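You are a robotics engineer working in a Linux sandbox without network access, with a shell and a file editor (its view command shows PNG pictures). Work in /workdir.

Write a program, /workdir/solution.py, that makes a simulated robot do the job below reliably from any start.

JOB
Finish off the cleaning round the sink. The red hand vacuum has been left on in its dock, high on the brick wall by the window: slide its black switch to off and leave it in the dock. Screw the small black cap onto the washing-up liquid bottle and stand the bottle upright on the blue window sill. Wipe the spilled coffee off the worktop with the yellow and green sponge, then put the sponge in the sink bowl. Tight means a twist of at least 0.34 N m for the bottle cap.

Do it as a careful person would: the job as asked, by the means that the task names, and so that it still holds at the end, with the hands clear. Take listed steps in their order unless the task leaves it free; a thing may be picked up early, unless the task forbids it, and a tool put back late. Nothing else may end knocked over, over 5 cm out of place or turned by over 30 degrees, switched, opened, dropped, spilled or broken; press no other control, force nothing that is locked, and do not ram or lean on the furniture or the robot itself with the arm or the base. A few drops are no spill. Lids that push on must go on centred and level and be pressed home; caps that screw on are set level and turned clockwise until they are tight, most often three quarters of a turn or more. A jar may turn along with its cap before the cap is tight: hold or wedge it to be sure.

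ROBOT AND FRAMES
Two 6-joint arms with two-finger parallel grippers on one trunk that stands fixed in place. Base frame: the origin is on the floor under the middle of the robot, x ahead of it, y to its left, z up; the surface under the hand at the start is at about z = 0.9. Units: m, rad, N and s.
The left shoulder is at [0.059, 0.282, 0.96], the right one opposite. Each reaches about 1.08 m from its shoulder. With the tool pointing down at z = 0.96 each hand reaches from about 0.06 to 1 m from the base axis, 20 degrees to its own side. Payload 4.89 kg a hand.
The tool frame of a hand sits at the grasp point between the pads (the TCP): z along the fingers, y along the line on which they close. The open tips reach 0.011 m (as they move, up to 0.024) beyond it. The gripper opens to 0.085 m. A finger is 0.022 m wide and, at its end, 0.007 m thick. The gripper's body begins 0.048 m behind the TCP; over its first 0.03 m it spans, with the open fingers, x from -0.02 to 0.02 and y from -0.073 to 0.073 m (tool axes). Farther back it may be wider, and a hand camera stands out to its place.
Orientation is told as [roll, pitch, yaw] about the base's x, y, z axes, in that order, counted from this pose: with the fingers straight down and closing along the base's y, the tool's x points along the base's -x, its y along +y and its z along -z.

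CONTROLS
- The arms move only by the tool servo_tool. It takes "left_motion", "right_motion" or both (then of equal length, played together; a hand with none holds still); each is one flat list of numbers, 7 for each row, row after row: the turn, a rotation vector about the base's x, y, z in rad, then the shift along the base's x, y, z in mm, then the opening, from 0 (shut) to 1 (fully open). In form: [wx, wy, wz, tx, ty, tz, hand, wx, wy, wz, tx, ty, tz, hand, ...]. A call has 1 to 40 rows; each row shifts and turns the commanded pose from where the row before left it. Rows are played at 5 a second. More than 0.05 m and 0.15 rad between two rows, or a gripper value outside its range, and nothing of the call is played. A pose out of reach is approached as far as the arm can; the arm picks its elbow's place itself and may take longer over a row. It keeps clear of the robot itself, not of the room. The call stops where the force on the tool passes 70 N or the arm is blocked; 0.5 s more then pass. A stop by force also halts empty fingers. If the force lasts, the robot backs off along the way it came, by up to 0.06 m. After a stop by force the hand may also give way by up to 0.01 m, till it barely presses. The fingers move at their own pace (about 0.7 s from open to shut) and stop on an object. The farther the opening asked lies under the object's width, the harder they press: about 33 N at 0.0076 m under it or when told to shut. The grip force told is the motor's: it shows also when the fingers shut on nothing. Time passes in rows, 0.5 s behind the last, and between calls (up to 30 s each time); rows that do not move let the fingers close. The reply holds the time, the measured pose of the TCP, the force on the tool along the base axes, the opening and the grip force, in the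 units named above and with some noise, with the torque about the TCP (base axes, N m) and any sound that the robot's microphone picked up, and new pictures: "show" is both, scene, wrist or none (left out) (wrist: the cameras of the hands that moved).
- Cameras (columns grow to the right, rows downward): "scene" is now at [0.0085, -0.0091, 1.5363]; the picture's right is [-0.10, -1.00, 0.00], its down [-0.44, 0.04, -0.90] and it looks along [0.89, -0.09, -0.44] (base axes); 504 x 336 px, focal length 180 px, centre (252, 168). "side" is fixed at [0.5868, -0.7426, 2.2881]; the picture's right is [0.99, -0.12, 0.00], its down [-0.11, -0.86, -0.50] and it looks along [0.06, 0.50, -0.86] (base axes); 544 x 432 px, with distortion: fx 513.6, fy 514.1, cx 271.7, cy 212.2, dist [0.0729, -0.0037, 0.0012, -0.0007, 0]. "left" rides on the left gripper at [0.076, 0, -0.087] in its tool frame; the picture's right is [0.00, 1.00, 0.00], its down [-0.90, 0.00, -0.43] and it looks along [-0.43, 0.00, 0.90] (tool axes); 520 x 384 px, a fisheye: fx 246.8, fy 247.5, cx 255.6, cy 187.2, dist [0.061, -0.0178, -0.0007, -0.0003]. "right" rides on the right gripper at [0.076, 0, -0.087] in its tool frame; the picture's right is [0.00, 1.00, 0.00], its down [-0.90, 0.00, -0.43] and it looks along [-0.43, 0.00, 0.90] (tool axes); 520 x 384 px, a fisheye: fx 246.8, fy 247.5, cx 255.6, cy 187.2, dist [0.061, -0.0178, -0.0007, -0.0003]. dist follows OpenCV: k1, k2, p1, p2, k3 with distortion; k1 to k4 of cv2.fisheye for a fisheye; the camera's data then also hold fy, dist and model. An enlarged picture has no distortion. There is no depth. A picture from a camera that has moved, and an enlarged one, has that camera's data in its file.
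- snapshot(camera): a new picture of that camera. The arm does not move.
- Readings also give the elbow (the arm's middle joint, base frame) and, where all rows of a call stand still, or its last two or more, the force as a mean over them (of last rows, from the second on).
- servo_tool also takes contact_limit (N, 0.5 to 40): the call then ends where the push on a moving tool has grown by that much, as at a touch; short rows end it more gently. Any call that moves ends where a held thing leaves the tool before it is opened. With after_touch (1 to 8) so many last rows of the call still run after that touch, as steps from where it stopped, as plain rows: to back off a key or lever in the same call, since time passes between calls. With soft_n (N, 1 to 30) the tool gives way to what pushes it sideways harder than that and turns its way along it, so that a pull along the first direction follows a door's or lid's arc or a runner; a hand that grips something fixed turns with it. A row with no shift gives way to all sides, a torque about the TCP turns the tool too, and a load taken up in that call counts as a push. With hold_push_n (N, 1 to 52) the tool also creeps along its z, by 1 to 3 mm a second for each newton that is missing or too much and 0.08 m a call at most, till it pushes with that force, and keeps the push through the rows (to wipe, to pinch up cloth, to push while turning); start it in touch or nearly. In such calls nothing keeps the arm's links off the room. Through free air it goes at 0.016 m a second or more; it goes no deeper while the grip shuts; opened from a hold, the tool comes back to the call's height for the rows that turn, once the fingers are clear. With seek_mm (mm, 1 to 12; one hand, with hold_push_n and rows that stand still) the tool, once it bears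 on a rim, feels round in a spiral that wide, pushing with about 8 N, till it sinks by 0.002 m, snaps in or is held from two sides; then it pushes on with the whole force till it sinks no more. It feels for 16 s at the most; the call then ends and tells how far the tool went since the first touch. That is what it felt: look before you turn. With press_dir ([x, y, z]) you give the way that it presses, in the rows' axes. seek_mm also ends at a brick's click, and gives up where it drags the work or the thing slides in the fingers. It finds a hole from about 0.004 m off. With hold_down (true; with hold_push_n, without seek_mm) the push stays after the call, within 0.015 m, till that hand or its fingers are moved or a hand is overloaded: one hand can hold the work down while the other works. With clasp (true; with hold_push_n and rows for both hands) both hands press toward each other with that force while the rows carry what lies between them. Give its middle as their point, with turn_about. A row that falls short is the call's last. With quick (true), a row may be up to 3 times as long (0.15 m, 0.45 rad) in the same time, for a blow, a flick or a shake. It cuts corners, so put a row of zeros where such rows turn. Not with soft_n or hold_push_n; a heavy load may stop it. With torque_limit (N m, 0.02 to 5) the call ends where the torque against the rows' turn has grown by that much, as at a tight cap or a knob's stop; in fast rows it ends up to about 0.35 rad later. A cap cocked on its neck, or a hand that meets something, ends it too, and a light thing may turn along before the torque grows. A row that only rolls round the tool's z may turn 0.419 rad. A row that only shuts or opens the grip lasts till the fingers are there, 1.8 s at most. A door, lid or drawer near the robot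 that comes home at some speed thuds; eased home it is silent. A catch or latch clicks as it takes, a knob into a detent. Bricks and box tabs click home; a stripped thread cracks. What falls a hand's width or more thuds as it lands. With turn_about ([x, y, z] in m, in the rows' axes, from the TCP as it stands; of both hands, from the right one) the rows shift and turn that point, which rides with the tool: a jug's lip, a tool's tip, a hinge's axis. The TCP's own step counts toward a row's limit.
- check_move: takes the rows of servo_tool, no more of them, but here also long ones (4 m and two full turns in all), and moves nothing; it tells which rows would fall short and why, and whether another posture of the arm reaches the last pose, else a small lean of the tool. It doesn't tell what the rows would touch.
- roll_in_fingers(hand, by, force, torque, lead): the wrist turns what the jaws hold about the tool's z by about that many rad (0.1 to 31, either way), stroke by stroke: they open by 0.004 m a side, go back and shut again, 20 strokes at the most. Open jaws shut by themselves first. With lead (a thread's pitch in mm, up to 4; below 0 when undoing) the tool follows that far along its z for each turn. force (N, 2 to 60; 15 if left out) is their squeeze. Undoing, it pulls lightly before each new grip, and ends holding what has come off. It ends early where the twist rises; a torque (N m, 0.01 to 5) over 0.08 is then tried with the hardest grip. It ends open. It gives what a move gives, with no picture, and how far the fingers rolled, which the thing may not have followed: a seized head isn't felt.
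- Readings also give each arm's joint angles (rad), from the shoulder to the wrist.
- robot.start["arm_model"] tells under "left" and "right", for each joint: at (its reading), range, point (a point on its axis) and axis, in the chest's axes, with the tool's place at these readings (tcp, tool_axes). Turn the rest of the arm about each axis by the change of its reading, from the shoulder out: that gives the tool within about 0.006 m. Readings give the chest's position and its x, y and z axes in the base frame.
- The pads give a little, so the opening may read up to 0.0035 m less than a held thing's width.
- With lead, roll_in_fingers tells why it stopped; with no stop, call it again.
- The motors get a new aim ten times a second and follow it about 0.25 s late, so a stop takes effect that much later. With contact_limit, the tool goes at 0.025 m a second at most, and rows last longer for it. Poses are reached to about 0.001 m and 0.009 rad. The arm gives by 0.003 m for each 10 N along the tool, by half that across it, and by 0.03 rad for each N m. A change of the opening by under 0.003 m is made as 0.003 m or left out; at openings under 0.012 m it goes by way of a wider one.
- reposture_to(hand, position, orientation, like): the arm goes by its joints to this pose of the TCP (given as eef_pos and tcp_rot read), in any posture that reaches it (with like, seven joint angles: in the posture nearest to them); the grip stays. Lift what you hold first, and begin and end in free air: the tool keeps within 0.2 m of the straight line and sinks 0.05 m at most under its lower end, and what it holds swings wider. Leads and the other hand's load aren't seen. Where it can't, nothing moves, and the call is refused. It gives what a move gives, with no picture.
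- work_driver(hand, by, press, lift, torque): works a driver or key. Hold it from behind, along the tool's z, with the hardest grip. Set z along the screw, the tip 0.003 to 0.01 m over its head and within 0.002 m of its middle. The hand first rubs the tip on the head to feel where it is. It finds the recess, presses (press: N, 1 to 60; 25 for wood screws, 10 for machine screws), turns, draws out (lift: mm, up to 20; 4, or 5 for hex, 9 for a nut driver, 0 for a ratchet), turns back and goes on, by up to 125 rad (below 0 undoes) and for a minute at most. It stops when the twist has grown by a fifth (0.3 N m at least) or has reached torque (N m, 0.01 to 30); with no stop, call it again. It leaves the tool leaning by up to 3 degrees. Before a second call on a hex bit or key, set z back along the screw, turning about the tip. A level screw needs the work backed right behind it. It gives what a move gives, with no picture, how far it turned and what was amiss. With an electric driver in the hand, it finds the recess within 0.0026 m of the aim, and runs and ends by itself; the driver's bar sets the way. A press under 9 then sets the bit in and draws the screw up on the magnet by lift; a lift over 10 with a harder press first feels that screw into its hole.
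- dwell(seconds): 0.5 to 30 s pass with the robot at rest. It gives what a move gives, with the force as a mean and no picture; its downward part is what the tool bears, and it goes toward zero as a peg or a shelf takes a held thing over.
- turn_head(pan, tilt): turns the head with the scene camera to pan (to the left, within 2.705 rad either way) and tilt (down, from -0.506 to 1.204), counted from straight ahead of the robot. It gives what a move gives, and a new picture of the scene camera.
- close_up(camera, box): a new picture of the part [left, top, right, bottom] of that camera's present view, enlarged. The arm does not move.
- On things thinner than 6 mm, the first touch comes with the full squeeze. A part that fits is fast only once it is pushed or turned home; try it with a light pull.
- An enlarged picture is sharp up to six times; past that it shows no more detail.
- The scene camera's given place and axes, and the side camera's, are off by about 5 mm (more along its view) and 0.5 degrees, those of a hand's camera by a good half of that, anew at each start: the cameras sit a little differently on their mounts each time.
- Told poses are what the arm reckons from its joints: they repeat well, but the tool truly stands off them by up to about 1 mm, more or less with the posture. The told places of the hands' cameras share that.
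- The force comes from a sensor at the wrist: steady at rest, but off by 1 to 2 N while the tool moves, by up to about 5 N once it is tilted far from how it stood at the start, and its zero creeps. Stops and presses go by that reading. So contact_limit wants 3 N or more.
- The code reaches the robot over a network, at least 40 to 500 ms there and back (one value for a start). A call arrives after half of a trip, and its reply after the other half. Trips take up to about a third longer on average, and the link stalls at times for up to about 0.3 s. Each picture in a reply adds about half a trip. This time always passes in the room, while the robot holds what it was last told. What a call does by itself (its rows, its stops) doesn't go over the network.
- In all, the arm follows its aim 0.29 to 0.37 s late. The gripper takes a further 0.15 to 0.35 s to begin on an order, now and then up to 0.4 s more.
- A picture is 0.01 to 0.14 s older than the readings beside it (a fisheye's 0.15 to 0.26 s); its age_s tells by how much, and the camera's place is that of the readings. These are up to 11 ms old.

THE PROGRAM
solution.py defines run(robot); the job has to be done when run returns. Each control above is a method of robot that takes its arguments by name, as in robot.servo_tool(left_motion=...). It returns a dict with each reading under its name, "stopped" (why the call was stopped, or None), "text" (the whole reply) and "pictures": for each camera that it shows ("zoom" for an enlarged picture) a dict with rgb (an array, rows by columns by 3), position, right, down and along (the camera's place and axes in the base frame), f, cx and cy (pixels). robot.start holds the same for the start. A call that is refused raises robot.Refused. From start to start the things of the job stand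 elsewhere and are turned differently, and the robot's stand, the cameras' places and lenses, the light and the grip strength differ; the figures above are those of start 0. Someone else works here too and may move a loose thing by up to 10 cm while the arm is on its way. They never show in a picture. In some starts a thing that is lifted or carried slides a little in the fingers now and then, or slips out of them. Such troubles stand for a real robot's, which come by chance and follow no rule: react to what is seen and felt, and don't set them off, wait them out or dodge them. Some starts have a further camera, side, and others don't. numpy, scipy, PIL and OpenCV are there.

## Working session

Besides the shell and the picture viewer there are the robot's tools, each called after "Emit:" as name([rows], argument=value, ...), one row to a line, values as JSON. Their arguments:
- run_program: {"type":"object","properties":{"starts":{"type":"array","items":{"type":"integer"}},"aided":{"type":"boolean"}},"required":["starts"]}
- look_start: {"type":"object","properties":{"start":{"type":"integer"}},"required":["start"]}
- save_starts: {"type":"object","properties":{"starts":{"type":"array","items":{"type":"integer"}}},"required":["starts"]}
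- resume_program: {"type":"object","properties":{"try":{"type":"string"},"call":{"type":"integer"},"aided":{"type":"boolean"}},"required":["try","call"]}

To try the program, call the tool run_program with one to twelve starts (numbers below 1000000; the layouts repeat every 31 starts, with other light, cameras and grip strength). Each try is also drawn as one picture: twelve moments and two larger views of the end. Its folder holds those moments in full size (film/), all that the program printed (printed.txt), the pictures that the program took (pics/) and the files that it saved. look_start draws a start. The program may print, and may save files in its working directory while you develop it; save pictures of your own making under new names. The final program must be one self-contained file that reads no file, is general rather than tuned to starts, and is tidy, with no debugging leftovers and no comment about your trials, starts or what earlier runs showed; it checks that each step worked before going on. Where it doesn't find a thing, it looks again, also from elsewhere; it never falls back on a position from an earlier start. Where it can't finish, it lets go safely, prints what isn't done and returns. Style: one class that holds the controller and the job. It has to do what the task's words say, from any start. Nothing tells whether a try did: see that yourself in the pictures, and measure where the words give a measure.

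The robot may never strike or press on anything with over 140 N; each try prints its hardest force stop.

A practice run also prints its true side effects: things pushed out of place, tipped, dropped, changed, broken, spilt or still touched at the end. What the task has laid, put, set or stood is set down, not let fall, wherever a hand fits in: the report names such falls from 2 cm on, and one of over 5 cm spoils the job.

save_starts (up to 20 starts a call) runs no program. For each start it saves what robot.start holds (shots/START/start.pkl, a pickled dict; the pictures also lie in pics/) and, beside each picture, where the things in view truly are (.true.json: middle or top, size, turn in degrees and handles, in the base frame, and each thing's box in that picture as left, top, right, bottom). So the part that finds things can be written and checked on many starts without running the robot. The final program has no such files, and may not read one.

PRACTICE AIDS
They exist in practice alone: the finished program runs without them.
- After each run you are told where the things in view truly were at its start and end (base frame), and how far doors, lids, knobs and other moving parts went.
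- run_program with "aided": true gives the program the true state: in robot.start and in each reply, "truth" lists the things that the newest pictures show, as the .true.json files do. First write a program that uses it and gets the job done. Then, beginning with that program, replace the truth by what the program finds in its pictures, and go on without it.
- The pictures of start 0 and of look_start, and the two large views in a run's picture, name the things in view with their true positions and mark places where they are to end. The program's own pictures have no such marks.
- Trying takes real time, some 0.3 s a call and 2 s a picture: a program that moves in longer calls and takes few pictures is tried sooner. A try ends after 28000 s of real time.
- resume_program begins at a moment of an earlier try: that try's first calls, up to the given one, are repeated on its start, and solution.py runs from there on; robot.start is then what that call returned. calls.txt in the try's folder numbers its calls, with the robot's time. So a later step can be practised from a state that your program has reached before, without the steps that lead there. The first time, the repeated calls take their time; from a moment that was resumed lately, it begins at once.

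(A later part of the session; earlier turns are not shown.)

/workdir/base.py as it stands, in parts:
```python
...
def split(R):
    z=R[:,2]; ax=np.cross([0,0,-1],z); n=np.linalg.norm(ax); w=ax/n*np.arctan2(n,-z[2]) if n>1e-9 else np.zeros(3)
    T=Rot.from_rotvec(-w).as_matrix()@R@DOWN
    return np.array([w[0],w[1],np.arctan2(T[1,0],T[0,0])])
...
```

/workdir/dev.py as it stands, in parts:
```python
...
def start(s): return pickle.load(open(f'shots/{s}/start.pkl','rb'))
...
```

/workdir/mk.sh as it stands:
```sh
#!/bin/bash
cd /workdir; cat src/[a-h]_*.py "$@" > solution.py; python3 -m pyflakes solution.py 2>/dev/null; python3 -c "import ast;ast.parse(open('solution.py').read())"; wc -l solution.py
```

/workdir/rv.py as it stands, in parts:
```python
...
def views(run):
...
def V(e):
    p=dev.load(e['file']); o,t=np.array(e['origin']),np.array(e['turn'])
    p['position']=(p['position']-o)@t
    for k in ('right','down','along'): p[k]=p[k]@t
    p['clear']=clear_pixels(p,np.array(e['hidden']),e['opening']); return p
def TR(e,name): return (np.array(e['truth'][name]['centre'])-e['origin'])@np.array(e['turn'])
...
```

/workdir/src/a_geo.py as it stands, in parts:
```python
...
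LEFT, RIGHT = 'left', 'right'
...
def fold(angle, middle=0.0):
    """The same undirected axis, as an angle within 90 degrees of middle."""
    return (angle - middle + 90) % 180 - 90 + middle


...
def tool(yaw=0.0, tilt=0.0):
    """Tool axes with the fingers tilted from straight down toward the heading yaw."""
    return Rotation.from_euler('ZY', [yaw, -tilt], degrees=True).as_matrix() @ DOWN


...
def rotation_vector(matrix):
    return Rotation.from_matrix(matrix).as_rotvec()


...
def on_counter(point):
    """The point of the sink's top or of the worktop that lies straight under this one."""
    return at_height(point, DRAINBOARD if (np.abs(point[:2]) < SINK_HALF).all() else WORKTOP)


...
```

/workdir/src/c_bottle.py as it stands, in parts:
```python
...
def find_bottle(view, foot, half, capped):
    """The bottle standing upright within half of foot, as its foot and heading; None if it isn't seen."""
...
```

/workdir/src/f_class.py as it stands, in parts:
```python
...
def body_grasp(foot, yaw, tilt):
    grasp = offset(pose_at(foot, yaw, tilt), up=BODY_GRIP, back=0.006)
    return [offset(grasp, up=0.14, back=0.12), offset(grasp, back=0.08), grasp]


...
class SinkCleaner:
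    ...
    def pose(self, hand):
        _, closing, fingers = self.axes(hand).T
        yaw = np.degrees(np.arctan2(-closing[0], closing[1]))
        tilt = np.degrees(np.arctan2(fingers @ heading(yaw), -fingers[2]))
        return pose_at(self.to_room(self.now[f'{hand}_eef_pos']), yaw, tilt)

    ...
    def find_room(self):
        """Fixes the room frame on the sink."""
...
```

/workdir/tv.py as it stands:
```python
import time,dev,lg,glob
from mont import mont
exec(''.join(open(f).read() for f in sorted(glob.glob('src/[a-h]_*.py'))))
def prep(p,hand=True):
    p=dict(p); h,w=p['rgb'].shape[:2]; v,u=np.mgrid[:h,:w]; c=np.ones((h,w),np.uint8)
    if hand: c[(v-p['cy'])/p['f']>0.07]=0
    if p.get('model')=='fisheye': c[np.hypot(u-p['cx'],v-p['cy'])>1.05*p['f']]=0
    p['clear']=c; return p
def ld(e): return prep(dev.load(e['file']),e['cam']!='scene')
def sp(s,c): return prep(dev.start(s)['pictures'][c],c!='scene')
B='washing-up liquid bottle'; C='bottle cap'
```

Emit:
run_program(starts=[11,12,13,14], aided=true)

```text
start 11: the program ran to its end; ended at 384 s after 194 calls; force stops 0; side effects: none; picture: runs/014_start11/film.png
truly, at the start (base frame, m): vacuum switch middle [0.809, -0.492, 1.683], slid to 0.009 (shut 0.0, open 0.009); washing-up liquid bottle middle [0.586, 0.098, 0.985], turned 19.0 degrees; window sill top [0.974, 0.0, 0.93], turned -90.0 degrees; sponge middle [0.672, -0.474, 0.916]; sink bowl top [0.631, -0.171, 0.74], turned -90.0 degrees; bottle cap middle [0.53, 0.29, 0.907], turned -90.0 degrees; roll of freezer bags middle [0.743, 0.503, 1.255], turned -90.0 degrees; roll of bin bags middle [0.743, 0.552, 1.257], turned -90.0 degrees; ice cube bag box middle [0.742, 0.552, 1.295], turned 0.0 degrees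; tap spout middle [0.762, -0.017, 1.148], turned to 0.0 degrees (shut -15.0, open 95.0); washing soda box middle [0.685, 0.634, 1.298], turned -90.0 degrees; waste knob middle [0.468, 0.029, 0.908], turned to -0.0 degrees (shut 0.0, open 70.0); tap lever middle [0.784, -0.057, 1.012], turned to 0.0 degrees (shut 0.0, open 30.0); soap pump middle [0.896, 0.446, 1.134], slid to -0.0 (shut 0.0, open 0.013); pack of sponge cloths middle [0.747, 0.561, 1.483], turned -90.0 degrees; right stop valve middle [0.845, 0.534, 1.064], turned to 360.0 degrees (shut 0.0, open 360.0)
truly, at the end (base frame, m): vacuum switch middle [0.811, -0.492, 1.674], slid to 0.0001 (shut 0.0, open 0.009); washing-up liquid bottle middle [0.976, 0.204, 1.018], turned -5.0 degrees; window sill top [0.974, 0.0, 0.93], turned -90.0 degrees; sponge middle [0.602, -0.226, 0.756]; sink bowl top [0.631, -0.171, 0.74], turned -90.0 degrees; tap spout middle [0.762, -0.017, 1.148], turned to 0.0 degrees (shut -15.0, open 95.0); waste knob middle [0.468, 0.029, 0.908], turned to -0.0 degrees (shut 0.0, open 70.0); tap lever middle [0.784, -0.057, 1.012], turned to 0.0 degrees (shut 0.0, open 30.0); soap pump middle [0.896, 0.446, 1.134], slid to -0.0 (shut 0.0, open 0.013); tap temperature collar middle [0.784, -0.04, 0.963], turned to -0.0 degrees (shut -30.0, open 45.0); capsule lid middle [0.727, -0.732, 1.113], turned to -0.0 degrees (shut 0.0, open 95.0); bottle cap middle [0.976, 0.204, 1.1], turned 95.0 degrees
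truly, parts that move: vacuum switch slides from 0 (shut) to 9 (open) mm: 9 at the start, 0.1 to 9 on the way, 0.1 at the end; tap spout turns from -15 (shut) to 95 (open) degrees: 0 at the start, 0 to 0 on the way, 0 at the end; waste knob turns from 0 (shut) to 70 (open) degrees: -0 at the start, -0 to -0 on the way, -0 at the end; tap lever turns from 0 (shut) to 30 (open) degrees: 0 at the start, 0 to 0 on the way, 0 at the end; soap pump slides from 0 (shut) to 13 (open) mm: -0 at the start, -0 to -0 on the way, -0 at the end; right stop valve turns from 0 (shut) to 360 (open) degrees: 360 at the start, 360 to 360 on the way, 360 at the end; tap temperature collar turns from -30 (shut) to 45 (open) degrees: -0 at the start, -0 to -0 on the way, -0 at the end; capsule lid turns from 0 (shut) to 95 (open) degrees: -0 at the start, -0 to -0 on the way, -0 at the end
#111 t=216 EVENT stand_bottle_on_sill ["left hand out of reach, approached as far as the arm can: row 16 (row 16: the arm would meet the robot's body; short by 0.004 m and 0.035 rad)"]
#112 t=217 EVENT stand_bottle_on_sill ["left hand out of reach, approached as far as the arm can: row 1 (row 1: the arm would meet the robot's body; short by 0.008 m and 0.0 rad)"]
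#112 t=217 TROUBLE stand_bottle_on_sill Trouble('the left hand fell short of its aim')
#122 t=236 EVENT stand_bottle_on_sill ["left hand out of reach, approached as far as the arm can: row 16 (row 16: the arm would meet the robot's body; short by 0.003 m and 0.035 rad)"]
#123 t=237 EVENT stand_bottle_on_sill ["left hand out of reach, approached as far as the arm can: row 1 (row 1: the arm would meet the robot's body; short by 0.008 m and 0.0 rad)"]
#123 t=237 TROUBLE stand_bottle_on_sill Trouble('the left hand fell short of its aim')
#133 t=257 EVENT stand_bottle_on_sill ["left hand out of reach, approached as far as the arm can: row 16 (row 16: the arm would meet the robot's body; short by 0.004 m and 0.035 rad)"]
#134 t=258 EVENT stand_bottle_on_sill ["left hand out of reach, approached as far as the arm can: row 1 (row 1: the arm would meet the robot's body; short by 0.005 m and 0.0 rad)"]
#134 t=258 TROUBLE stand_bottle_on_sill Trouble('the left hand fell short of its aim')
#194 t=384 END

start 12: the program ran to its end; ended at 295 s after 163 calls; force stops 0; side effects: none; picture: runs/014_start12/film.png
truly, at the start (base frame, m): vacuum switch middle [0.809, -0.442, 1.683], slid to 0.009 (shut 0.0, open 0.009); washing-up liquid bottle middle [0.697, 0.307, 0.985], turned 150.0 degrees; window sill top [0.974, 0.05, 0.93], turned -90.0 degrees; sponge middle [0.654, -0.406, 0.916]; sink bowl top [0.631, -0.121, 0.74], turned -90.0 degrees; roll of sandwich bags middle [0.718, 0.518, 1.242], turned -90.0 degrees; bottle cap middle [0.53, 0.34, 0.907], turned -90.0 degrees; roll of freezer bags middle [0.743, 0.553, 1.255], turned -90.0 degrees; tap spout middle [0.762, 0.033, 1.148], turned to 0.0 degrees (shut -15.0, open 95.0); waste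 knob middle [0.468, 0.079, 0.908], turned to -0.0 degrees (shut 0.0, open 70.0); roll of bin bags middle [0.743, 0.602, 1.257], turned -90.0 degrees; ice cube bag box middle [0.742, 0.602, 1.295], turned 0.0 degrees; washing soda box middle [0.685, 0.684, 1.298], turned -90.0 degrees; tap lever middle [0.784, -0.007, 1.012], turned to 0.0 degrees (shut 0.0, open 30.0); soap pump middle [0.896, 0.496, 1.134], slid to -0.0 (shut 0.0, open 0.013)
truly, at the end (base frame, m): vacuum switch middle [0.81, -0.442, 1.674], slid to -0.0 (shut 0.0, open 0.009); washing-up liquid bottle middle [0.97, 0.26, 1.018], turned 175.0 degrees; window sill top [0.974, 0.05, 0.93], turned -90.0 degrees; sponge middle [0.596, -0.17, 0.756]; sink bowl top [0.631, -0.121, 0.74], turned -90.0 degrees; tap spout middle [0.762, 0.033, 1.148], turned to 0.0 degrees (shut -15.0, open 95.0); roll of bin bags middle [0.743, 0.602, 1.257], turned -90.0 degrees; waste knob middle [0.468, 0.079, 0.908], turned to -0.0 degrees (shut 0.0, open 70.0); tap lever middle [0.784, -0.007, 1.012], turned to 0.0 degrees (shut 0.0, open 30.0); soap pump middle [0.896, 0.496, 1.134], slid to -0.0 (shut 0.0, open 0.013); bottle cap middle [0.97, 0.26, 1.1], turned 92.0 degrees
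truly, parts that move: vacuum switch slides from 0 (shut) to 9 (open) mm: 9 at the start, -0 to 9 on the way, -0 at the end; tap spout turns from -15 (shut) to 95 (open) degrees: 0 at the start, 0 to 0 on the way, 0 at the end; waste knob turns from 0 (shut) to 70 (open) degrees: -0 at the start, -0 to -0 on the way, -0 at the end; tap lever turns from 0 (shut) to 30 (open) degrees: 0 at the start, 0 to 0 on the way, 0 at the end; soap pump slides from 0 (shut) to 13 (open) mm: -0 at the start, -0 to -0 on the way, -0 at the end; right stop valve turns from 0 (shut) to 360 (open) degrees: 360 at the start, 360 to 360 on the way, 360 at the end; tap temperature collar turns from -30 (shut) to 45 (open) degrees: -0 at the start, -0 to -0 on the way, -0 at the end; left stop valve turns from 0 (shut) to 360 (open) degrees: 360 at the start, 360 to 360 on the way, 360 at the end
#163 t=295 END

start 13: the program ran to its end; ended at 323 s after 160 calls; force stops 0; side effects: none; picture: runs/014_start13/film.png
truly, at the start (base frame, m): vacuum switch middle [0.809, -0.442, 1.683], slid to 0.009 (shut 0.0, open 0.009); washing-up liquid bottle middle [0.735, 0.172, 0.985], turned 58.0 degrees; window sill top [0.974, 0.05, 0.93], turned -90.0 degrees; sponge middle [0.719, -0.403, 0.916]; sink bowl top [0.631, -0.121, 0.74], turned -90.0 degrees; roll of sandwich bags middle [0.718, 0.518, 1.242], turned -90.0 degrees; bottle cap middle [0.53, 0.34, 0.907], turned -90.0 degrees; roll of freezer bags middle [0.743, 0.553, 1.255], turned -90.0 degrees; tap spout middle [0.762, 0.033, 1.148], turned to 0.0 degrees (shut -15.0, open 95.0); waste knob middle [0.468, 0.079, 0.908], turned to -0.0 degrees (shut 0.0, open 70.0); roll of bin bags middle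 [0.743, 0.602, 1.257], turned -90.0 degrees; ice cube bag box middle [0.742, 0.602, 1.295], turned 0.0 degrees; washing soda box middle [0.685, 0.684, 1.298], turned -90.0 degrees; tap lever middle [0.784, -0.007, 1.012], turned to 0.0 degrees (shut 0.0, open 30.0); soap pump middle [0.896, 0.496, 1.134], slid to -0.0 (shut 0.0, open 0.013)
truly, at the end (base frame, m): vacuum switch middle [0.807, -0.442, 1.674], slid to 0.0001 (shut 0.0, open 0.009); washing-up liquid bottle middle [0.977, 0.258, 1.018], turned -2.0 degrees; window sill top [0.974, 0.05, 0.93], turned -90.0 degrees; sponge middle [0.603, -0.171, 0.756]; sink bowl top [0.631, -0.121, 0.74], turned -90.0 degrees; roll of sandwich bags middle [0.718, 0.518, 1.242], turned -90.0 degrees; tap spout middle [0.762, 0.033, 1.148], turned to 0.0 degrees (shut -15.0, open 95.0); roll of freezer bags middle [0.743, 0.553, 1.255], turned -90.0 degrees; roll of bin bags middle [0.743, 0.602, 1.257], turned -90.0 degrees; ice cube bag box middle [0.742, 0.602, 1.295], turned 0.0 degrees; waste knob middle [0.468, 0.079, 0.908], turned to -0.0 degrees (shut 0.0, open 70.0); tap lever middle [0.784, -0.007, 1.012], turned to 0.0 degrees (shut 0.0, open 30.0); soap pump middle [0.896, 0.496, 1.134], slid to -0.0 (shut 0.0, open 0.013); washing soda box middle [0.685, 0.684, 1.298], turned -90.0 degrees; tap temperature collar middle [0.784, 0.01, 0.963], turned to -0.0 degrees (shut -30.0, open 45.0); bottle cap middle [0.976, 0.258, 1.1], turned 117.0 degrees
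truly, parts that move: vacuum switch slides from 0 (shut) to 9 (open) mm: 9 at the start, 0.1 to 9 on the way, 0.1 at the end; tap spout turns from -15 (shut) to 95 (open) degrees: 0 at the start, 0 to 0 on the way, 0 at the end; waste knob turns from 0 (shut) to 70 (open) degrees: -0 at the start, -0 to -0 on the way, -0 at the end; tap lever turns from 0 (shut) to 30 (open) degrees: 0 at the start, 0 to 0 on the way, 0 at the end; soap pump slides from 0 (shut) to 13 (open) mm: -0 at the start, -0 to -0 on the way, -0 at the end; tap temperature collar turns from -30 (shut) to 45 (open) degrees: -0 at the start, -0 to -0 on the way, -0 at the end; right stop valve turns from 0 (shut) to 360 (open) degrees: 360 at the start, 360 to 360 on the way, 360 at the end; window handle turns from 0 (shut) to 180 (open) degrees: 0 at the start, 0 to 0 on the way, 0 at the end
#160 t=323 END

start 14: the program ran to its end; ended at 293 s after 160 calls; force stops 0; side effects: none; picture: runs/014_start14/film.png
truly, at the start (base frame, m): vacuum switch middle [0.809, -0.442, 1.683], slid to 0.009 (shut 0.0, open 0.009); washing-up liquid bottle middle [0.455, 0.202, 0.985], turned -76.0 degrees; window sill top [0.974, 0.05, 0.93], turned -90.0 degrees; sponge middle [0.721, -0.502, 0.916]; sink bowl top [0.631, -0.121, 0.74], turned -90.0 degrees; bottle cap middle [0.53, 0.34, 0.907], turned -90.0 degrees; roll of freezer bags middle [0.743, 0.553, 1.255], turned -90.0 degrees; tap spout middle [0.762, 0.033, 1.148], turned to 0.0 degrees (shut -15.0, open 95.0); waste knob middle [0.468, 0.079, 0.908], turned to -0.0 degrees (shut 0.0, open 70.0); roll of bin bags middle [0.743, 0.602, 1.257], turned -90.0 degrees; ice cube bag box middle [0.742, 0.602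, 1.295], turned 0.0 degrees; washing soda box middle [0.685, 0.684, 1.298], turned -90.0 degrees; soap pump middle [0.896, 0.496, 1.134], slid to -0.0 (shut 0.0, open 0.013)
truly, at the end (base frame, m): vacuum switch middle [0.81, -0.442, 1.674], slid to -0.0 (shut 0.0, open 0.009); washing-up liquid bottle middle [0.972, 0.261, 1.018], turned 175.0 degrees; window sill top [0.974, 0.05, 0.93], turned -90.0 degrees; sponge middle [0.602, -0.17, 0.756]; sink bowl top [0.631, -0.121, 0.74], turned -90.0 degrees; tap spout middle [0.762, 0.033, 1.148], turned to 0.0 degrees (shut -15.0, open 95.0); waste knob middle [0.468, 0.079, 0.908], turned to -0.0 degrees (shut 0.0, open 70.0); soap pump middle [0.896, 0.496, 1.134], slid to -0.0 (shut 0.0, open 0.013); washing soda box middle [0.685, 0.684, 1.298], turned -90.0 degrees; bottle cap middle [0.972, 0.261, 1.1], turned 101.0 degrees; tap temperature collar middle [0.784, 0.01, 0.963], turned to -0.0 degrees (shut -30.0, open 45.0)
truly, parts that move: vacuum switch slides from 0 (shut) to 9 (open) mm: 9 at the start, -0 to 9 on the way, -0 at the end; tap spout turns from -15 (shut) to 95 (open) degrees: 0 at the start, 0 to 0 on the way, 0 at the end; waste knob turns from 0 (shut) to 70 (open) degrees: -0 at the start, -0 to -0 on the way, -0 at the end; soap pump slides from 0 (shut) to 13 (open) mm: -0 at the start, -0 to -0 on the way, -0 at the end; tap temperature collar turns from -30 (shut) to 45 (open) degrees: -0 at the start, -0 to -0 on the way, -0 at the end; tap lever turns from 0 (shut) to 30 (open) degrees: 0 at the start, 0 to 0 on the way, 0 at the end; right stop valve turns from 0 (shut) to 360 (open) degrees: 360 at the start, 360 to 360 on the way, 360 at the end; waste pin slides from 0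 (shut) to 11 (open) mm: -0 at the start, -0 to -0 on the way, -0 at the end
#160 t=293 END
```

```bash
cd /workdir && ls runs | tail -6 && wc -l src/* && sed -n '/#93 /,/#114 /p' runs/014_start11/log.txt | sed 's/cap_bottle\///; s/stand_bottle_on_sill/sb/' | cut -c1-190; grep -E "sb|stand_bottle_on_sill" runs/014_start11/log.txt | tail -16 | sed 's/stand_bottle_on_sill/sb/' | cut -c1-170
```

```text
012_start10
013_start10
014_start11
014_start12
014_start13
014_start14
  251 src/a_geo.py
   33 src/b_sink.py
  119 src/c_bottle.py
   55 src/e_rest.py
  620 src/f_class.py
 1078 total
#93 t=176 screw_cap/twist_cap l [-0.0172, 0.1293, 1.0861] [-66.0, 0.0] F [-2.0, 1.1, 5.0] T [-0.07, 0.34, 0.03] w 0.0285 g 40.8
#94 t=177 screw_cap/twist_cap l [-0.0171, 0.1295, 1.0859] [-83.0, 0.0] F [-1.5, 0.9, 2.8] T [-0.12, 0.33, 0.04] w 0.0285 g 40.9
#95 t=179 screw_cap/twist_cap l [-0.0168, 0.1299, 1.0856] [-101.0, 1.0] F [-2.0, 0.3, 3.0] T [0.02, 0.29, 0.04] w 0.0285 g 40.3
#96 t=180 screw_cap/twist_cap l [-0.0173, 0.1298, 1.0854] [-117.0, 1.0] F [-1.5, 0.7, 4.6] T [0.15, 0.26, 0.4] w 0.0285 g 40.4
#97 t=181 screw_cap/twist_cap l [-0.0169, 0.1296, 1.0854] [-120.0, 1.0] F [-1.9, 0.5, 4.8] T [0.16, 0.22, 0.48] w 0.0285 g 40.6
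#97 t=181 OK cap_bottle
#98 t=184 withdraw/grip l [-0.017, 0.1297, 1.0854] [-120.0, 1.0] F [0.1, 0.3, -0.3] T [-0.04, 0.02, -0.01] w 0.0595 g 0.1
#99 t=185 withdraw l [-0.017, 0.1299, 1.1335] [-122.0, 1.0] F [0.0, 0.1, -0.2] T [0.0, 0.0, 0.0] w 0.0595 g 0.0
#100 t=192 withdraw l [-0.0792, 0.2097, 1.2501] [0.0, 5.0] F [-0.1, 0.5, -0.8] T [-0.05, -0.04, -0.01] w 0.0853 g 0.0
#101 t=194 withdraw/grip r [-0.0245, 0.1273, 0.9843] [20.0, 65.0] F [-1.7, -1.1, -0.8] T [0.01, -0.21, 0.06] w 0.0853 g 0.1
#102 t=196 withdraw r [-0.1088, 0.0963, 0.9842] [20.0, 65.0] F [-1.0, -0.6, -0.5] T [-0.01, -0.11, 0.03] w 0.0853 g 0.1
#103 t=198 withdraw r [-0.1375, 0.0869, 1.1044] [20.0, 65.0] F [-1.4, -1.0, -0.8] T [0.01, -0.19, 0.07] w 0.0853 g 0.1
#104 t=202 withdraw r [-0.1301, -0.3603, 1.23] [0.0, -0.0] F [0.5, 0.0, -0.6] T [0.02, 0.08, 0.0] w 0.0853 g 0.0
#105 t=204 sb/free_spot_on_sill l [-0.001, 0.2204, 1.2306] [-0.0, 30.0] F [0.0, 0.6, -0.4] T [-0.04, -0.04, -0.04] w 0.0853 g 0.1
#106 t=204     blue_share 1.0 true None 0.0s
#107 t=207 sb/search_bottle/search l [-0.0798, 0.2101, 1.2497] [-0.0, 5.0] F [0.1, 0.3, -0.2] T [-0.04, 0.01, 0.0] w 0.0853 g 0.1
#108 t=207     find_bottle [[-0.019, 0.124, 0.897], 30] true ([-0.018, 0.129, 0.985], 23.0, 0) 1.1s
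#109 t=211 sb l [-0.0186, 0.1235, 1.1664] [-0.0, -0.0] F [-0.1, 0.4, 0.0] T [-0.07, -0.02, 0.0] w 0.0853 g 0.0
#110 t=211     find_bottle [[-0.019, 0.125, 0.897], 35] true ([-0.018, 0.129, 0.985], 23.0, 0) 0.2s
#111 t=216 sb l [-0.1173, 0.0557, 1.1264] [33.0, 57.0] F [0.8, 0.0, 0.0] T [0.03, 0.06, 0.02] w 0.0853 g 0.1 left hand out of reach, approached as far as the arm can: row 16 (row 16: the arm
#111 t=216 EVENT sb ["left hand out of reach, approached as far as the arm can: row 16 (row 16: the arm would meet the robot's body; short by 0.004 m and 0.035 rad)"]
#112 t=217 sb l [-0.1172, 0.0559, 1.1234] [33.0, 58.0] F [0.9, 0.7, -0.9] T [0.04, -0.03, -0.04] w 0.0853 g 0.0 left hand out of reach, approached as far as the arm can: row 1 (row 1: the ar
#112 t=217 EVENT sb ["left hand out of reach, approached as far as the arm can: row 1 (row 1: the arm would meet the robot's body; short by 0.008 m and 0.0 rad)"]
#112 t=217 TROUBLE sb Trouble('the left hand fell short of its aim')
#113 t=218 withdraw l [-0.1173, 0.0559, 1.1348] [33.0, 58.0] F [0.7, 0.6, -1.5] T [0.06, -0.11, -0.08] w 0.0853 g 0.0
#114 t=222 withdraw l [-0.0799, 0.21, 1.2503] [-0.0, 5.0] F [-0.1, 0.5, 0.7] T [-0.07, -0.01, -0.02] w 0.0853 g 0.0
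#138 t=266 sb/free_spot_on_sill l [0.0002, 0.2207, 1.2302] [-0.0, 30.0] F [0.0, 0.3, -0.7] T [-0.02, -0.06, -0.01] w 0.0853 g 0.1
#140 t=269 sb/search_bottle/search l [-0.0801, 0.2101, 1.2505] [-0.0, 5.0] F [0.1, 0.4, 0.0] T [-0.04, 0.03, -0.01] w 0.0853 g 0.0
#142 t=272 sb l [-0.0197, 0.1235, 1.1663] [0.0, 0.0] F [0.1, 0.4, -0.1] T [-0.05, 0.01, 0.0] w 0.0853 g 0.0
#144 t=277 sb l [-0.1258, 0.0628, 1.1246] [29.0, 58.0] F [1.1, 1.0, -0.5] T [0.0, 0.03, -0.09] w 0.0853 g 0.1
#145 t=279 sb l [-0.0936, 0.0819, 0.9827] [30.0, 60.0] F [0.7, 1.3, -0.2] T [-0.06, 0.03, -0.14] w 0.0853 g 0.0
#147 t=282 sb l [-0.0245, 0.1224, 0.9832] [30.0, 60.0] F [0.4, 0.5, -0.7] T [0.01, -0.05, -0.09] w 0.0853 g 0.0
#149 t=286 sb/grip l [-0.0247, 0.1223, 0.9834] [30.0, 60.0] F [1.2, 0.7, 2.4] T [-0.02, 0.04, -0.11] w 0.0415 g 40.7
#150 t=288 sb/lift_bottle l [-0.0246, 0.1228, 0.9957] [30.0, 60.0] F [1.0, 0.3, -2.5] T [0.03, 0.02, -0.04] w 0.0415 g 40.5
#151 t=290 sb/lift_bottle/force l [-0.0246, 0.1228, 0.9958] [30.0, 60.0] F [0.86, 0.4, -2.62] T [0.04, 0.01, -0.02] w 0.0415 g 40.5
#152 t=293 sb/carry_to_sill l [0.1457, 0.2078, 0.9959] [-0.0, 60.0] F [1.2, 0.5, -2.2] T [-0.02, 0.06, -0.05] w 0.0415 g 40.7
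#153 t=295 sb/carry_to_sill l [0.1445, 0.2082, 1.0403] [0.0, 60.0] F [0.8, 1.2, -2.7] T [-0.05, -0.04, -0.18] w 0.0415 g 40.6
#154 t=304 sb/carry_to_sill l [0.3344, 0.2081, 1.0404] [-0.0, 60.0] F [-2.1, 0.6, -2.6] T [-0.04, 0.29, -0.11] w 0.0415 g 39.3
#155 t=306 sb/touch_down l [0.3344, 0.2078, 1.036] [0.0, 60.0] F [1.7, 0.4, -1.9] T [0.0, 0.14, -0.06] w 0.0415 g 39.2 stopped in row 5 (left hand): the force on the tool
#156 t=307 sb/grip l [0.3355, 0.2076, 1.0362] [-0.0, 60.0] F [0.7, 0.4, -0.5] T [0.01, -0.04, -0.06] w 0.0853 g 0.1
#157 t=310 sb l [0.2352, 0.2076, 1.0363] [-0.0, 60.0] F [1.4, 0.7, -0.4] T [0.0, 0.02, -0.1] w 0.0853 g 0.0
#158 t=310 OK sb
```

```bash
cd /workdir && for s in 11 12 13 14; do echo "== $s"; grep -E "best_place|seat_cap|find_coffee|crossing" runs/014_start$s/log.txt | cut -c1-190; grep twist_cap runs/014_start$s/log.txt | tail -3 | cut -c1-150; done
```

```text
== 11
#7 t=12     crossing [[0.1757, -0.4847, 1.6856], 0.002] true None 0.0s
#59 t=99     best_place [[-0.0153, 0.1325, 0.897], 0.6724] true ([-0.018, 0.13, 0.986], 23.0, 0) 0.1s
#63 t=110     best_place [[-0.0238, 0.1268, 0.897], 0.5843] true ([-0.018, 0.13, 0.986], 23.0, 0) 0.1s
#74 t=139 cap_bottle/seat_cap l [-0.0186, 0.1299, 1.1281] [140.0, 0.0] F [-0.2, 0.6, 0.0] T [-0.09, -0.01, 0.0] w 0.0285 g 41.4
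#75 t=141 cap_bottle/seat_cap l [-0.0201, 0.1295, 1.1081] [140.0, 0.0] F [-0.6, 0.6, 0.1] T [-0.09, -0.08, 0.01] w 0.0285 g 40.7
#76 t=142 cap_bottle/seat_cap/force l [-0.0201, 0.1295, 1.1081] [140.0, 0.0] F [-0.61, 0.44, 0.03] T [-0.09, -0.09, 0.0] w 0.0285 g 40.9
#76 t=142 cap_bottle/seat_cap/force r [-0.0245, 0.1273, 0.9842] [20.0, 65.0] F [-0.88, -1.2, 2.62] T [0.0, -0.18, 0.12] w 0.0415 g 40.7
#77 t=144 cap_bottle/seat_cap/touch_down l [-0.0205, 0.1295, 1.1015] [140.0, 0.0] F [-0.5, -0.1, 0.7] T [-0.04, -0.05, 0.0] w 0.0285 g 41.0 stopped in row 7 (left hand): the force on the too
#78 t=147 cap_bottle/seat_cap l [-0.0206, 0.1294, 1.1013] [140.0, -0.0] F [-1.1, 0.3, 8.3] T [0.02, -0.11, 0.02] w 0.0285 g 41.1
#79 t=154 cap_bottle/seat_cap l [-0.0167, 0.1299, 1.0882] [140.0, 0.0] F [-0.1, 0.3, 0.8] T [-0.02, -0.08, 0.0] w 0.0285 g 40.6 the left tool went since the first touch: [0.0037, 0.0004, -0.
#80 t=156 cap_bottle/seat_cap/force l [-0.0167, 0.1299, 1.0882] [140.0, 0.0] F [-0.23, 0.48, 0.13] T [-0.08, -0.12, 0.0] w 0.0285 g 40.7
#80 t=156 cap_bottle/seat_cap/force r [-0.0246, 0.1272, 0.9843] [20.0, 65.0] F [-2.15, -1.06, -0.73] T [0.0, -0.31, 0.05] w 0.0415 g 41.2
#164 t=321     find_coffee (1337, 0.97) true None 0.0s
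#185 t=362     find_coffee (0, 0.86) true None 0.0s
#95 t=179 cap_bottle/screw_cap/twist_cap l [-0.0168, 0.1299, 1.0856] [-101.0, 1.0] F [-2.0, 0.3, 3.0] T [0.02, 0.29, 0.04] w 0.0285 g 40.3
#96 t=180 cap_bottle/screw_cap/twist_cap l [-0.0173, 0.1298, 1.0854] [-117.0, 1.0] F [-1.5, 0.7, 4.6] T [0.15, 0.26, 0.4] w 0.0285 g 40.4
#97 t=181 cap_bottle/screw_cap/twist_cap l [-0.0169, 0.1296, 1.0854] [-120.0, 1.0] F [-1.9, 0.5, 4.8] T [0.16, 0.22, 0.48] w 0.0285 g 40.6
== 12
#7 t=11     crossing [[0.1888, -0.4952, 1.6853], 0.0024] true None 0.0s
#60 t=94     best_place [[-0.0055, 0.131, 0.897], 0.636] true ([-0.009, 0.13, 0.986], -155.0, 1) 0.1s
#64 t=105     best_place [[-0.01, 0.126, 0.897], 0.5439] true ([-0.009, 0.13, 0.986], -155.0, 1) 0.1s
#75 t=130 cap_bottle/seat_cap l [-0.0077, 0.1286, 1.1281] [140.0, 0.0] F [-0.1, 0.7, -0.1] T [-0.1, 0.0, 0.0] w 0.0285 g 34.0
#76 t=132 cap_bottle/seat_cap l [-0.0073, 0.1282, 1.1083] [140.0, -0.0] F [-0.6, -0.4, 0.3] T [0.06, -0.06, 0.02] w 0.0285 g 33.8
#77 t=133 cap_bottle/seat_cap/force l [-0.0074, 0.1283, 1.1074] [140.0, -0.0] F [-0.61, -0.11, 0.71] T [0.02, -0.06, 0.02] w 0.0285 g 34.0
#77 t=133 cap_bottle/seat_cap/force r [-0.0152, 0.1278, 0.9837] [20.0, 65.0] F [-1.54, -1.42, 3.17] T [0.15, -0.16, 0.08] w 0.0417 g 33.5
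#78 t=136 cap_bottle/seat_cap/touch_down l [-0.0078, 0.129, 1.0876] [140.0, 0.0] F [-1.2, 0.1, 0.7] T [0.15, 0.0, 0.01] w 0.0285 g 34.1 stopped in row 13 (left hand): the force on the tool c
#79 t=139 cap_bottle/seat_cap l [-0.0073, 0.1287, 1.0876] [140.0, 0.0] F [-3.5, 0.9, 8.9] T [0.25, 0.11, 0.01] w 0.0285 g 34.1
#80 t=140 cap_bottle/seat_cap/force l [-0.0073, 0.1287, 1.0876] [140.0, 0.0] F [-3.52, 1.03, 8.68] T [0.21, 0.08, 0.01] w 0.0285 g 33.8
#80 t=140 cap_bottle/seat_cap/force r [-0.0143, 0.1267, 0.9835] [20.0, 65.0] F [0.5, -2.36, -0.04] T [0.17, 0.04, 0.08] w 0.0417 g 32.8
#81 t=141 cap_bottle/seat_cap l [-0.0081, 0.1292, 1.0875] [140.0, -0.0] F [-0.2, 0.3, 7.7] T [0.1, 0.15, 0.0] w 0.0285 g 33.9
#82 t=142 cap_bottle/seat_cap/force l [-0.0081, 0.1291, 1.0875] [140.0, -0.0] F [-0.59, 0.49, 8.01] T [0.02, 0.17, 0.0] w 0.0285 g 33.6
#82 t=142 cap_bottle/seat_cap/force r [-0.0146, 0.1268, 0.9834] [20.0, 65.0] F [-1.2, -1.29, 0.0] T [0.09, -0.17, 0.04] w 0.0417 g 33.4
#133 t=238     find_coffee (1322, 0.97) true None 0.0s
#154 t=275     find_coffee (0, 0.87) true None 0.0s
#97 t=162 cap_bottle/screw_cap/twist_cap l [-0.0082, 0.1287, 1.085] [-101.0, -0.0] F [-0.8, -0.2, 5.0] T [0.04, -0.03, 0.02] w 0.0285 g 33.4
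#98 t=164 cap_bottle/screw_cap/twist_cap l [-0.0083, 0.1287, 1.0848] [-117.0, -0.0] F [0.1, 0.0, 3.9] T [-0.05, 0.0, 0.4] w 0.0285 g 33.5
#99 t=165 cap_bottle/screw_cap/twist_cap l [-0.0088, 0.1288, 1.0849] [-120.0, -0.0] F [0.5, -0.9, 2.0] T [-0.02, -0.18, 0.47] w 0.0285 g 33.2
== 13
#7 t=12     crossing [[0.1761, -0.4954, 1.6828], 0.0011] true None 0.0s
#58 t=99     best_place [[-0.0042, 0.1362, 0.897], 0.6522] true ([-0.007, 0.136, 0.986], -3.0, 0) 0.1s
#62 t=110     best_place [[-0.0058, 0.1375, 0.897], 0.6291] true ([-0.007, 0.136, 0.986], -3.0, 0) 0.1s
#73 t=138 cap_bottle/seat_cap l [-0.0054, 0.1376, 1.1286] [140.0, -0.0] F [-0.6, 0.2, -0.5] T [-0.01, -0.07, 0.01] w 0.0284 g 32.9
#74 t=140 cap_bottle/seat_cap l [-0.0046, 0.1373, 1.1081] [140.0, 0.0] F [-1.0, -0.2, -0.2] T [0.04, -0.14, 0.0] w 0.0284 g 32.7
#75 t=141 cap_bottle/seat_cap/force l [-0.0047, 0.1373, 1.1082] [140.0, 0.0] F [-0.89, -0.22, -0.09] T [0.04, -0.12, 0.0] w 0.0284 g 33.0
#75 t=141 cap_bottle/seat_cap/force r [-0.0118, 0.1328, 0.983] [20.0, 65.0] F [-0.92, 0.13, -1.45] T [0.08, -0.28, -0.13] w 0.0492 g 32.5
#76 t=143 cap_bottle/seat_cap/touch_down l [-0.0049, 0.1371, 1.1006] [140.0, 0.0] F [-0.9, 0.5, 1.0] T [-0.07, -0.16, 0.01] w 0.0284 g 32.8 stopped in row 7 (left hand): the force on the too
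#77 t=146 cap_bottle/seat_cap l [-0.0049, 0.137, 1.1006] [140.0, -0.0] F [-1.3, 1.0, 8.7] T [-0.1, -0.05, 0.01] w 0.0284 g 33.5
#78 t=152 cap_bottle/seat_cap l [-0.0074, 0.137, 1.0873] [140.0, -1.0] F [0.3, -0.7, -0.3] T [0.04, -0.07, 0.01] w 0.0284 g 33.2 the left tool went since the first touch: [-0.0025, -0.0004, 
#79 t=154 cap_bottle/seat_cap/force l [-0.0074, 0.137, 1.0873] [140.0, -1.0] F [-0.29, -0.47, -0.51] T [0.03, -0.06, 0.01] w 0.0284 g 32.7
#79 t=154 cap_bottle/seat_cap/force r [-0.0122, 0.1335, 0.9828] [20.0, 65.0] F [-0.48, 0.44, -1.51] T [0.07, -0.2, -0.12] w 0.0492 g 32.1
#130 t=258     find_coffee (1355, 0.97) true None 0.0s
#151 t=300     find_coffee (0, 0.87) true None 0.0s
#94 t=177 cap_bottle/screw_cap/twist_cap l [-0.0068, 0.1368, 1.0844] [-100.0, -1.0] F [-1.6, -0.9, 4.5] T [-0.07, -0.09, 0.05] w 0.0284 g 33.0
#95 t=178 cap_bottle/screw_cap/twist_cap l [-0.0071, 0.137, 1.0842] [-117.0, -1.0] F [-1.6, -1.1, 4.3] T [-0.04, -0.06, 0.43] w 0.0284 g 32.8
#96 t=179 cap_bottle/screw_cap/twist_cap l [-0.0071, 0.137, 1.0842] [-120.0, -1.0] F [-2.6, -1.6, 5.6] T [0.07, -0.1, 0.48] w 0.0284 g 32.6
== 14
#7 t=11     crossing [[0.1809, -0.4921, 1.6825], 0.0014] true None 0.0s
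#58 t=92     best_place [[-0.007, 0.1405, 0.897], 0.6987] true ([-0.008, 0.14, 0.986], -165.0, 0) 0.1s
#62 t=102     best_place [[-0.0072, 0.1403, 0.897], 0.5957] true ([-0.008, 0.14, 0.986], -165.0, 0) 0.1s
#73 t=128 cap_bottle/seat_cap l [-0.0071, 0.1405, 1.1279] [140.0, -0.0] F [-0.4, 0.3, -0.4] T [-0.05, -0.04, 0.0] w 0.0285 g 41.1
#74 t=129 cap_bottle/seat_cap l [-0.0069, 0.1407, 1.108] [140.0, -0.0] F [-0.2, 0.2, 0.2] T [-0.03, -0.02, 0.03] w 0.0285 g 40.8
#75 t=130 cap_bottle/seat_cap/force l [-0.0069, 0.1407, 1.108] [140.0, -0.0] F [-0.02, 0.14, 0.19] T [-0.03, 0.01, 0.01] w 0.0285 g 40.7
#75 t=130 cap_bottle/seat_cap/force r [-0.0139, 0.1377, 0.9829] [20.0, 65.0] F [-0.1, -0.88, -0.76] T [0.01, -0.04, 0.0] w 0.0414 g 39.9
#76 t=132 cap_bottle/seat_cap/touch_down l [-0.0072, 0.1404, 1.1015] [140.0, -0.0] F [0.0, 0.1, 0.6] T [-0.01, 0.0, 0.02] w 0.0285 g 40.7 stopped in row 6 (left hand): the force on the tool 
#77 t=134 cap_bottle/seat_cap l [-0.0072, 0.1403, 1.1015] [140.0, -0.0] F [-1.1, 0.3, 9.1] T [-0.03, 0.17, 0.02] w 0.0285 g 40.9
#78 t=141 cap_bottle/seat_cap l [-0.0096, 0.1389, 1.0882] [140.0, -1.0] F [0.8, -0.2, 0.6] T [0.0, 0.06, 0.02] w 0.0285 g 40.7 the left tool went since the first touch: [-0.0026, -0.0011, -0
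#79 t=142 cap_bottle/seat_cap/force l [-0.0096, 0.139, 1.0882] [140.0, -1.0] F [0.09, -0.16, 0.22] T [-0.03, 0.05, 0.02] w 0.0285 g 40.8
#79 t=142 cap_bottle/seat_cap/force r [-0.0138, 0.1378, 0.9832] [20.0, 65.0] F [0.91, -0.87, 0.71] T [-0.04, 0.1, 0.12] w 0.0414 g 40.5
#130 t=235     find_coffee (1350, 0.97) true None 0.0s
#151 t=274     find_coffee (0, 0.86) true None 0.0s
#94 t=162 cap_bottle/screw_cap/twist_cap l [-0.0086, 0.1392, 1.0852] [-100.0, -1.0] F [0.2, -0.9, 6.0] T [-0.08, -0.1, 0.04] w 0.0285 g 41.1
#95 t=163 cap_bottle/screw_cap/twist_cap l [-0.0093, 0.1391, 1.0853] [-117.0, -1.0] F [1.2, -1.8, 3.6] T [-0.17, -0.16, 0.42] w 0.0285 g 40.3
#96 t=164 cap_bottle/screw_cap/twist_cap l [-0.0091, 0.1391, 1.0852] [-120.0, -1.0] F [0.7, -1.8, 3.5] T [-0.08, -0.14, 0.5] w 0.0285 g 41.2
```

```bash
cd /workdir && cat > t14.py <<'E'
from rv import *
import collections
err=collections.defaultdict(list)
for r in sorted(glob.glob('runs/01[234]*')):
    o=[]
    for e in views(r):
        if any(k in e['tag'] for k in ('search_bottle','shift_bottle','bottle_from_above')) and B in e['truth']:
            t=TR(e,B); 
            if t[0]>0.2: continue
            v=V(e); capped='stand_bottle' in e['tag']; f=find_bottle(v,on_counter(t),0.02,capped)
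            if f: k=e['tag'].split('/')[-2]+str(round(v['position'][2],1))+'c'*capped; d=fold(f[1]-e['truth'][B]['yaw']); err[k].append(d); o.append((round(fold(e['truth'][B]['yaw'])),round(d)))
    print(r[5:],o[:9])
for k,v in err.items(): print(k,len(v),np.mean(v).round(1),np.std(v).round(1),np.abs(v).max())
E
python3 t14.py; cat > dv.py <<'E'
def DEV(me):
    me.find_room()
    for yaw in (10, 45):
        rows=[]; start=me.pose(LEFT)
        for p in body_grasp(np.array([-0.01,0.138,0.897]),yaw,60):
            rows+= [*rotation_vector(tool(*p[3:])@tool(*start[3:]).T),*(1000*(p-start)[:3]),1.0]; start=p
        r=me.robot.check_move(left_motion=[float(x) for x in rows]); print({k:v for k,v in r.items() if not k.startswith(('left_','right_','chest'))})
    for h,ys in ((LEFT,(0,5,10,15,20,25,30)),(RIGHT,(-10,0,10,20,50))):
      for yaw in ys:
        rows=[]; start=me.pose(h)
        for p in body_grasp(np.array([-0.01,0.138,0.897]),yaw,60):
            rows+= [*rotation_vector(tool(*p[3:])@tool(*start[3:]).T),*(1000*(p-start)[:3]),1.0]; start=p
        r=me.robot.check_move(**{h+'_motion':[float(x) for x in rows]}); print(h,yaw,r['text'][:110].replace('\n',' | '))
E
./mk.sh hook.py dv.py
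```

```text
012_start10 [(73, -23), (73, 7), (73, 12), (9, -4), (9, 11), (15, 5), (15, 5), (15, -5), (15, -10)]
013_start10 [(73, -23), (73, 12), (73, 12), (8, 2), (8, 2), (8, 2), (7, -7)]
014_start11 [(19, 1), (19, -4), (19, -9), (25, 5), (25, 5), (23, 7), (23, 12), (23, 7), (23, 12)]
014_start12 [(-30, -5), (-30, -10), (-30, -10), (43, 2), (43, -8), (25, 0), (25, 5)]
014_start13 [(58, -13), (58, 2), (58, 2), (-4, 4), (-4, 4), (-2, 2), (-2, 2)]
014_start14 [(-76, 6), (-76, -14), (-76, 11), (9, -9), (9, -9), (15, 5), (15, 5)]
search1.3 14 0.0 11.1 23.0
approach1.2 12 0.9 9.5 14.0
bottle_from_above1.2 20 -1.9 6.7 12.0
search1.3c 8 4.6 2.7 7.0
bottle_from_above1.3c 8 6.0 6.1 12.0
1153 solution.py
```

Emit:
run_program(starts=[29], aided=true)

```text
start 29: the program ran to its end; ended at 4 s after 14 calls; force stops 0; side effects: sponge was laid on the spill, not wiped over it; picture: runs/015_start29/film.png
truly, at the start (base frame, m): vacuum switch middle [0.809, -0.542, 1.683], slid to 0.009 (shut 0.0, open 0.009); washing-up liquid bottle middle [0.465, 0.258, 0.986], turned -9.0 degrees; window sill top [0.974, -0.05, 0.93], turned -90.0 degrees; sponge middle [0.647, -0.578, 0.916]; sink bowl top [0.631, -0.221, 0.74], turned -90.0 degrees; roll of sandwich bags middle [0.718, 0.418, 1.242], turned -90.0 degrees; roll of freezer bags middle [0.743, 0.452, 1.255], turned -90.0 degrees; roll of bin bags middle [0.743, 0.502, 1.257], turned -90.0 degrees; bottle cap middle [0.53, 0.24, 0.907], turned -90.0 degrees; ice cube bag box middle [0.742, 0.502, 1.295], turned 0.0 degrees; tap spout middle [0.762, -0.067, 1.148], turned to 0.0 degrees (shut -15.0, open 95.0); washing soda box middle [0.685, 0.584, 1.298], turned -90.0 degrees; tap lever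 middle [0.784, -0.107, 1.012], turned to 0.0 degrees (shut 0.0, open 30.0); soap pump middle [0.896, 0.396, 1.134], slid to -0.0 (shut 0.0, open 0.013); pack of sponge cloths middle [0.747, 0.511, 1.483], turned -90.0 degrees; waste knob middle [0.468, -0.021, 0.908], turned to -0.0 degrees (shut 0.0, open 70.0)
truly, at the end (base frame, m): vacuum switch middle [0.809, -0.542, 1.683], slid to 0.009 (shut 0.0, open 0.009); washing-up liquid bottle middle [0.465, 0.258, 0.986], turned -9.0 degrees; window sill top [0.974, -0.05, 0.93], turned -90.0 degrees; sponge middle [0.647, -0.578, 0.916]; sink bowl top [0.631, -0.221, 0.74], turned -90.0 degrees; roll of sandwich bags middle [0.718, 0.418, 1.242], turned -90.0 degrees; roll of freezer bags middle [0.743, 0.452, 1.255], turned -90.0 degrees; roll of bin bags middle [0.743, 0.502, 1.257], turned -90.0 degrees; bottle cap middle [0.53, 0.24, 0.907], turned -90.0 degrees; ice cube bag box middle [0.742, 0.502, 1.295], turned 0.0 degrees; tap spout middle [0.762, -0.067, 1.148], turned to 0.0 degrees (shut -15.0, open 95.0); washing soda box middle [0.685, 0.584, 1.298], turned -90.0 degrees; tap lever middle [0.784, -0.107, 1.012], turned to 0.0 degrees (shut 0.0, open 30.0); soap pump middle [0.896, 0.396, 1.134], slid to -0.0 (shut 0.0, open 0.013); pack of sponge cloths middle [0.747, 0.511, 1.483], turned -90.0 degrees; waste knob middle [0.468, -0.021, 0.908], turned to -0.0 degrees (shut 0.0, open 70.0)
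truly, parts that move: vacuum switch slides from 0 (shut) to 9 (open) mm: 9 at the start, 9 to 9 on the way, 9 at the end; tap spout turns from -15 (shut) to 95 (open) degrees: 0 at the start, 0 to 0 on the way, 0 at the end; tap lever turns from 0 (shut) to 30 (open) degrees: 0 at the start, 0 to 0 on the way, 0 at the end; soap pump slides from 0 (shut) to 13 (open) mm: -0 at the start, -0 to -0 on the way, -0 at the end; waste knob turns from 0 (shut) to 70 (open) degrees: -0 at the start, -0 to -0 on the way, -0 at the end
 [0.683, -0.538, 0.903], [0.596, -0.561, 0.929], [0.611, -0.618, 0.903]], 'top_z': 0.932}, {'name': 'sink bowl', 'top': [0.631, -0.221, 0.74], 'size': [0.27, 0.29], 'yaw': -90.0}, {'name': 'roll of sandwich bags', 'centre': [0.718, 0.418, 1.242], 'size': [0.021, 0.12, 0.018], 'yaw': -90.0, 'tilt': 0, 'foot_top_z': [1.233, 1.251]}, {'name': 'roll of freezer bags', 'centre': [0.743, 0.452, 1.255], 'size': [0.045, 0.17, 0.045], 'yaw': -90.0, 'tilt': 0, 'foot_top_z': [1.233, 1.278]}, {'name': 'roll of bin bags', 'centre': [0.743, 0.502, 1.257], 'size': [0.052, 0.17, 0.048], 'yaw': -90.0, 'tilt': 0, 'foot_top_z': [1.233, 1.281]}, {'name': 'bottle cap', 'centre': [0.53, 0.24, 0.907], 'size': [0.029, 0.029, 0.02], 'yaw': -90.0, 'tilt': 0, 'foot_top_z': [0.897, 0.917]}, {'name': 'ice cube bag box', 'centre': [0.742, 0.502, 1.295], 'size': [0.16, 0.052, 0.028], 'yaw': 0.0, 'tilt': 0, 'foot_top_z': [1.281, 1.309]}, {'name': 'tap spout', 'centre': [0.762, -0.067, 1.148], 'handles': [[0.723, -0.162, 1.189]], 'moves': 'turns', 'axis': [0.0, 0.0, -1.0], 'pivot': [0.784, -0.013, 0.985], 'now': 0.0, 'shut_open': [-15.0, 95.0]}, {'name': 'washing soda box', 'centre': [0.685, 0.584, 1.298], 'size': [0.09, 0.05, 0.13], 'yaw': -90.0, 'tilt': 0, 'foot_top_z': [1.233,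 1.363]}, {'name': 'tap lever', 'centre': [0.784, -0.107, 1.012], 'handles': [[0.784, -0.11, 1.031]], 'moves': 'turns', 'axis': [1.0, 0.0, 0.0], 'pivot': [0.784, -0.095, 0.969], 'now': 0.0, 'shut_open': [0.0, 30.0]}, {'name': 'soap pump', 'centre': [0.896, 0.396, 1.134], 'handles': [[0.9, 0.393, 1.141]], 'moves': 'slides', 'axis': [0.0, 0.0, -1.0], 'now': -0.0, 'shut_open': [0.0, 0.013]}, {'name': 'pack of sponge cloths', 'centre': [0.747, 0.511, 1.483], 'size': [0.195, 0.18, 0.035], 'yaw': -90.0, 'tilt': 0, 'foot_top_z': [1.466, 1.501]}, {'name': 'waste knob', 'centre': [0.468, -0.021, 0.908], 'handles': [[0.468, -0.021, 0.91]], 'moves': 'turns', 'axis': [0.0, 0.0, 1.0], 'pivot': [0.468, -0.021, 0.898], 'now': -0.0, 'shut_open': [0.0, 70.0]}], 'pictures': {}}
left 0 every row is in reach
left 5 every row is in reach
left 10 every row is in reach
left 15 every row is in reach
left 20 every row is in reach
left 25 every row is in reach
left 30 left hand would fall short: row 1, 2 (row 1: the arm would meet the robot's body; short by 0.009 m and 0.035 r
right -10 every row is in reach
right 0 every row is in reach
right 10 every row is in reach
right 20 every row is in reach
right 50 every row is in reach
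#0 t=0 END
```

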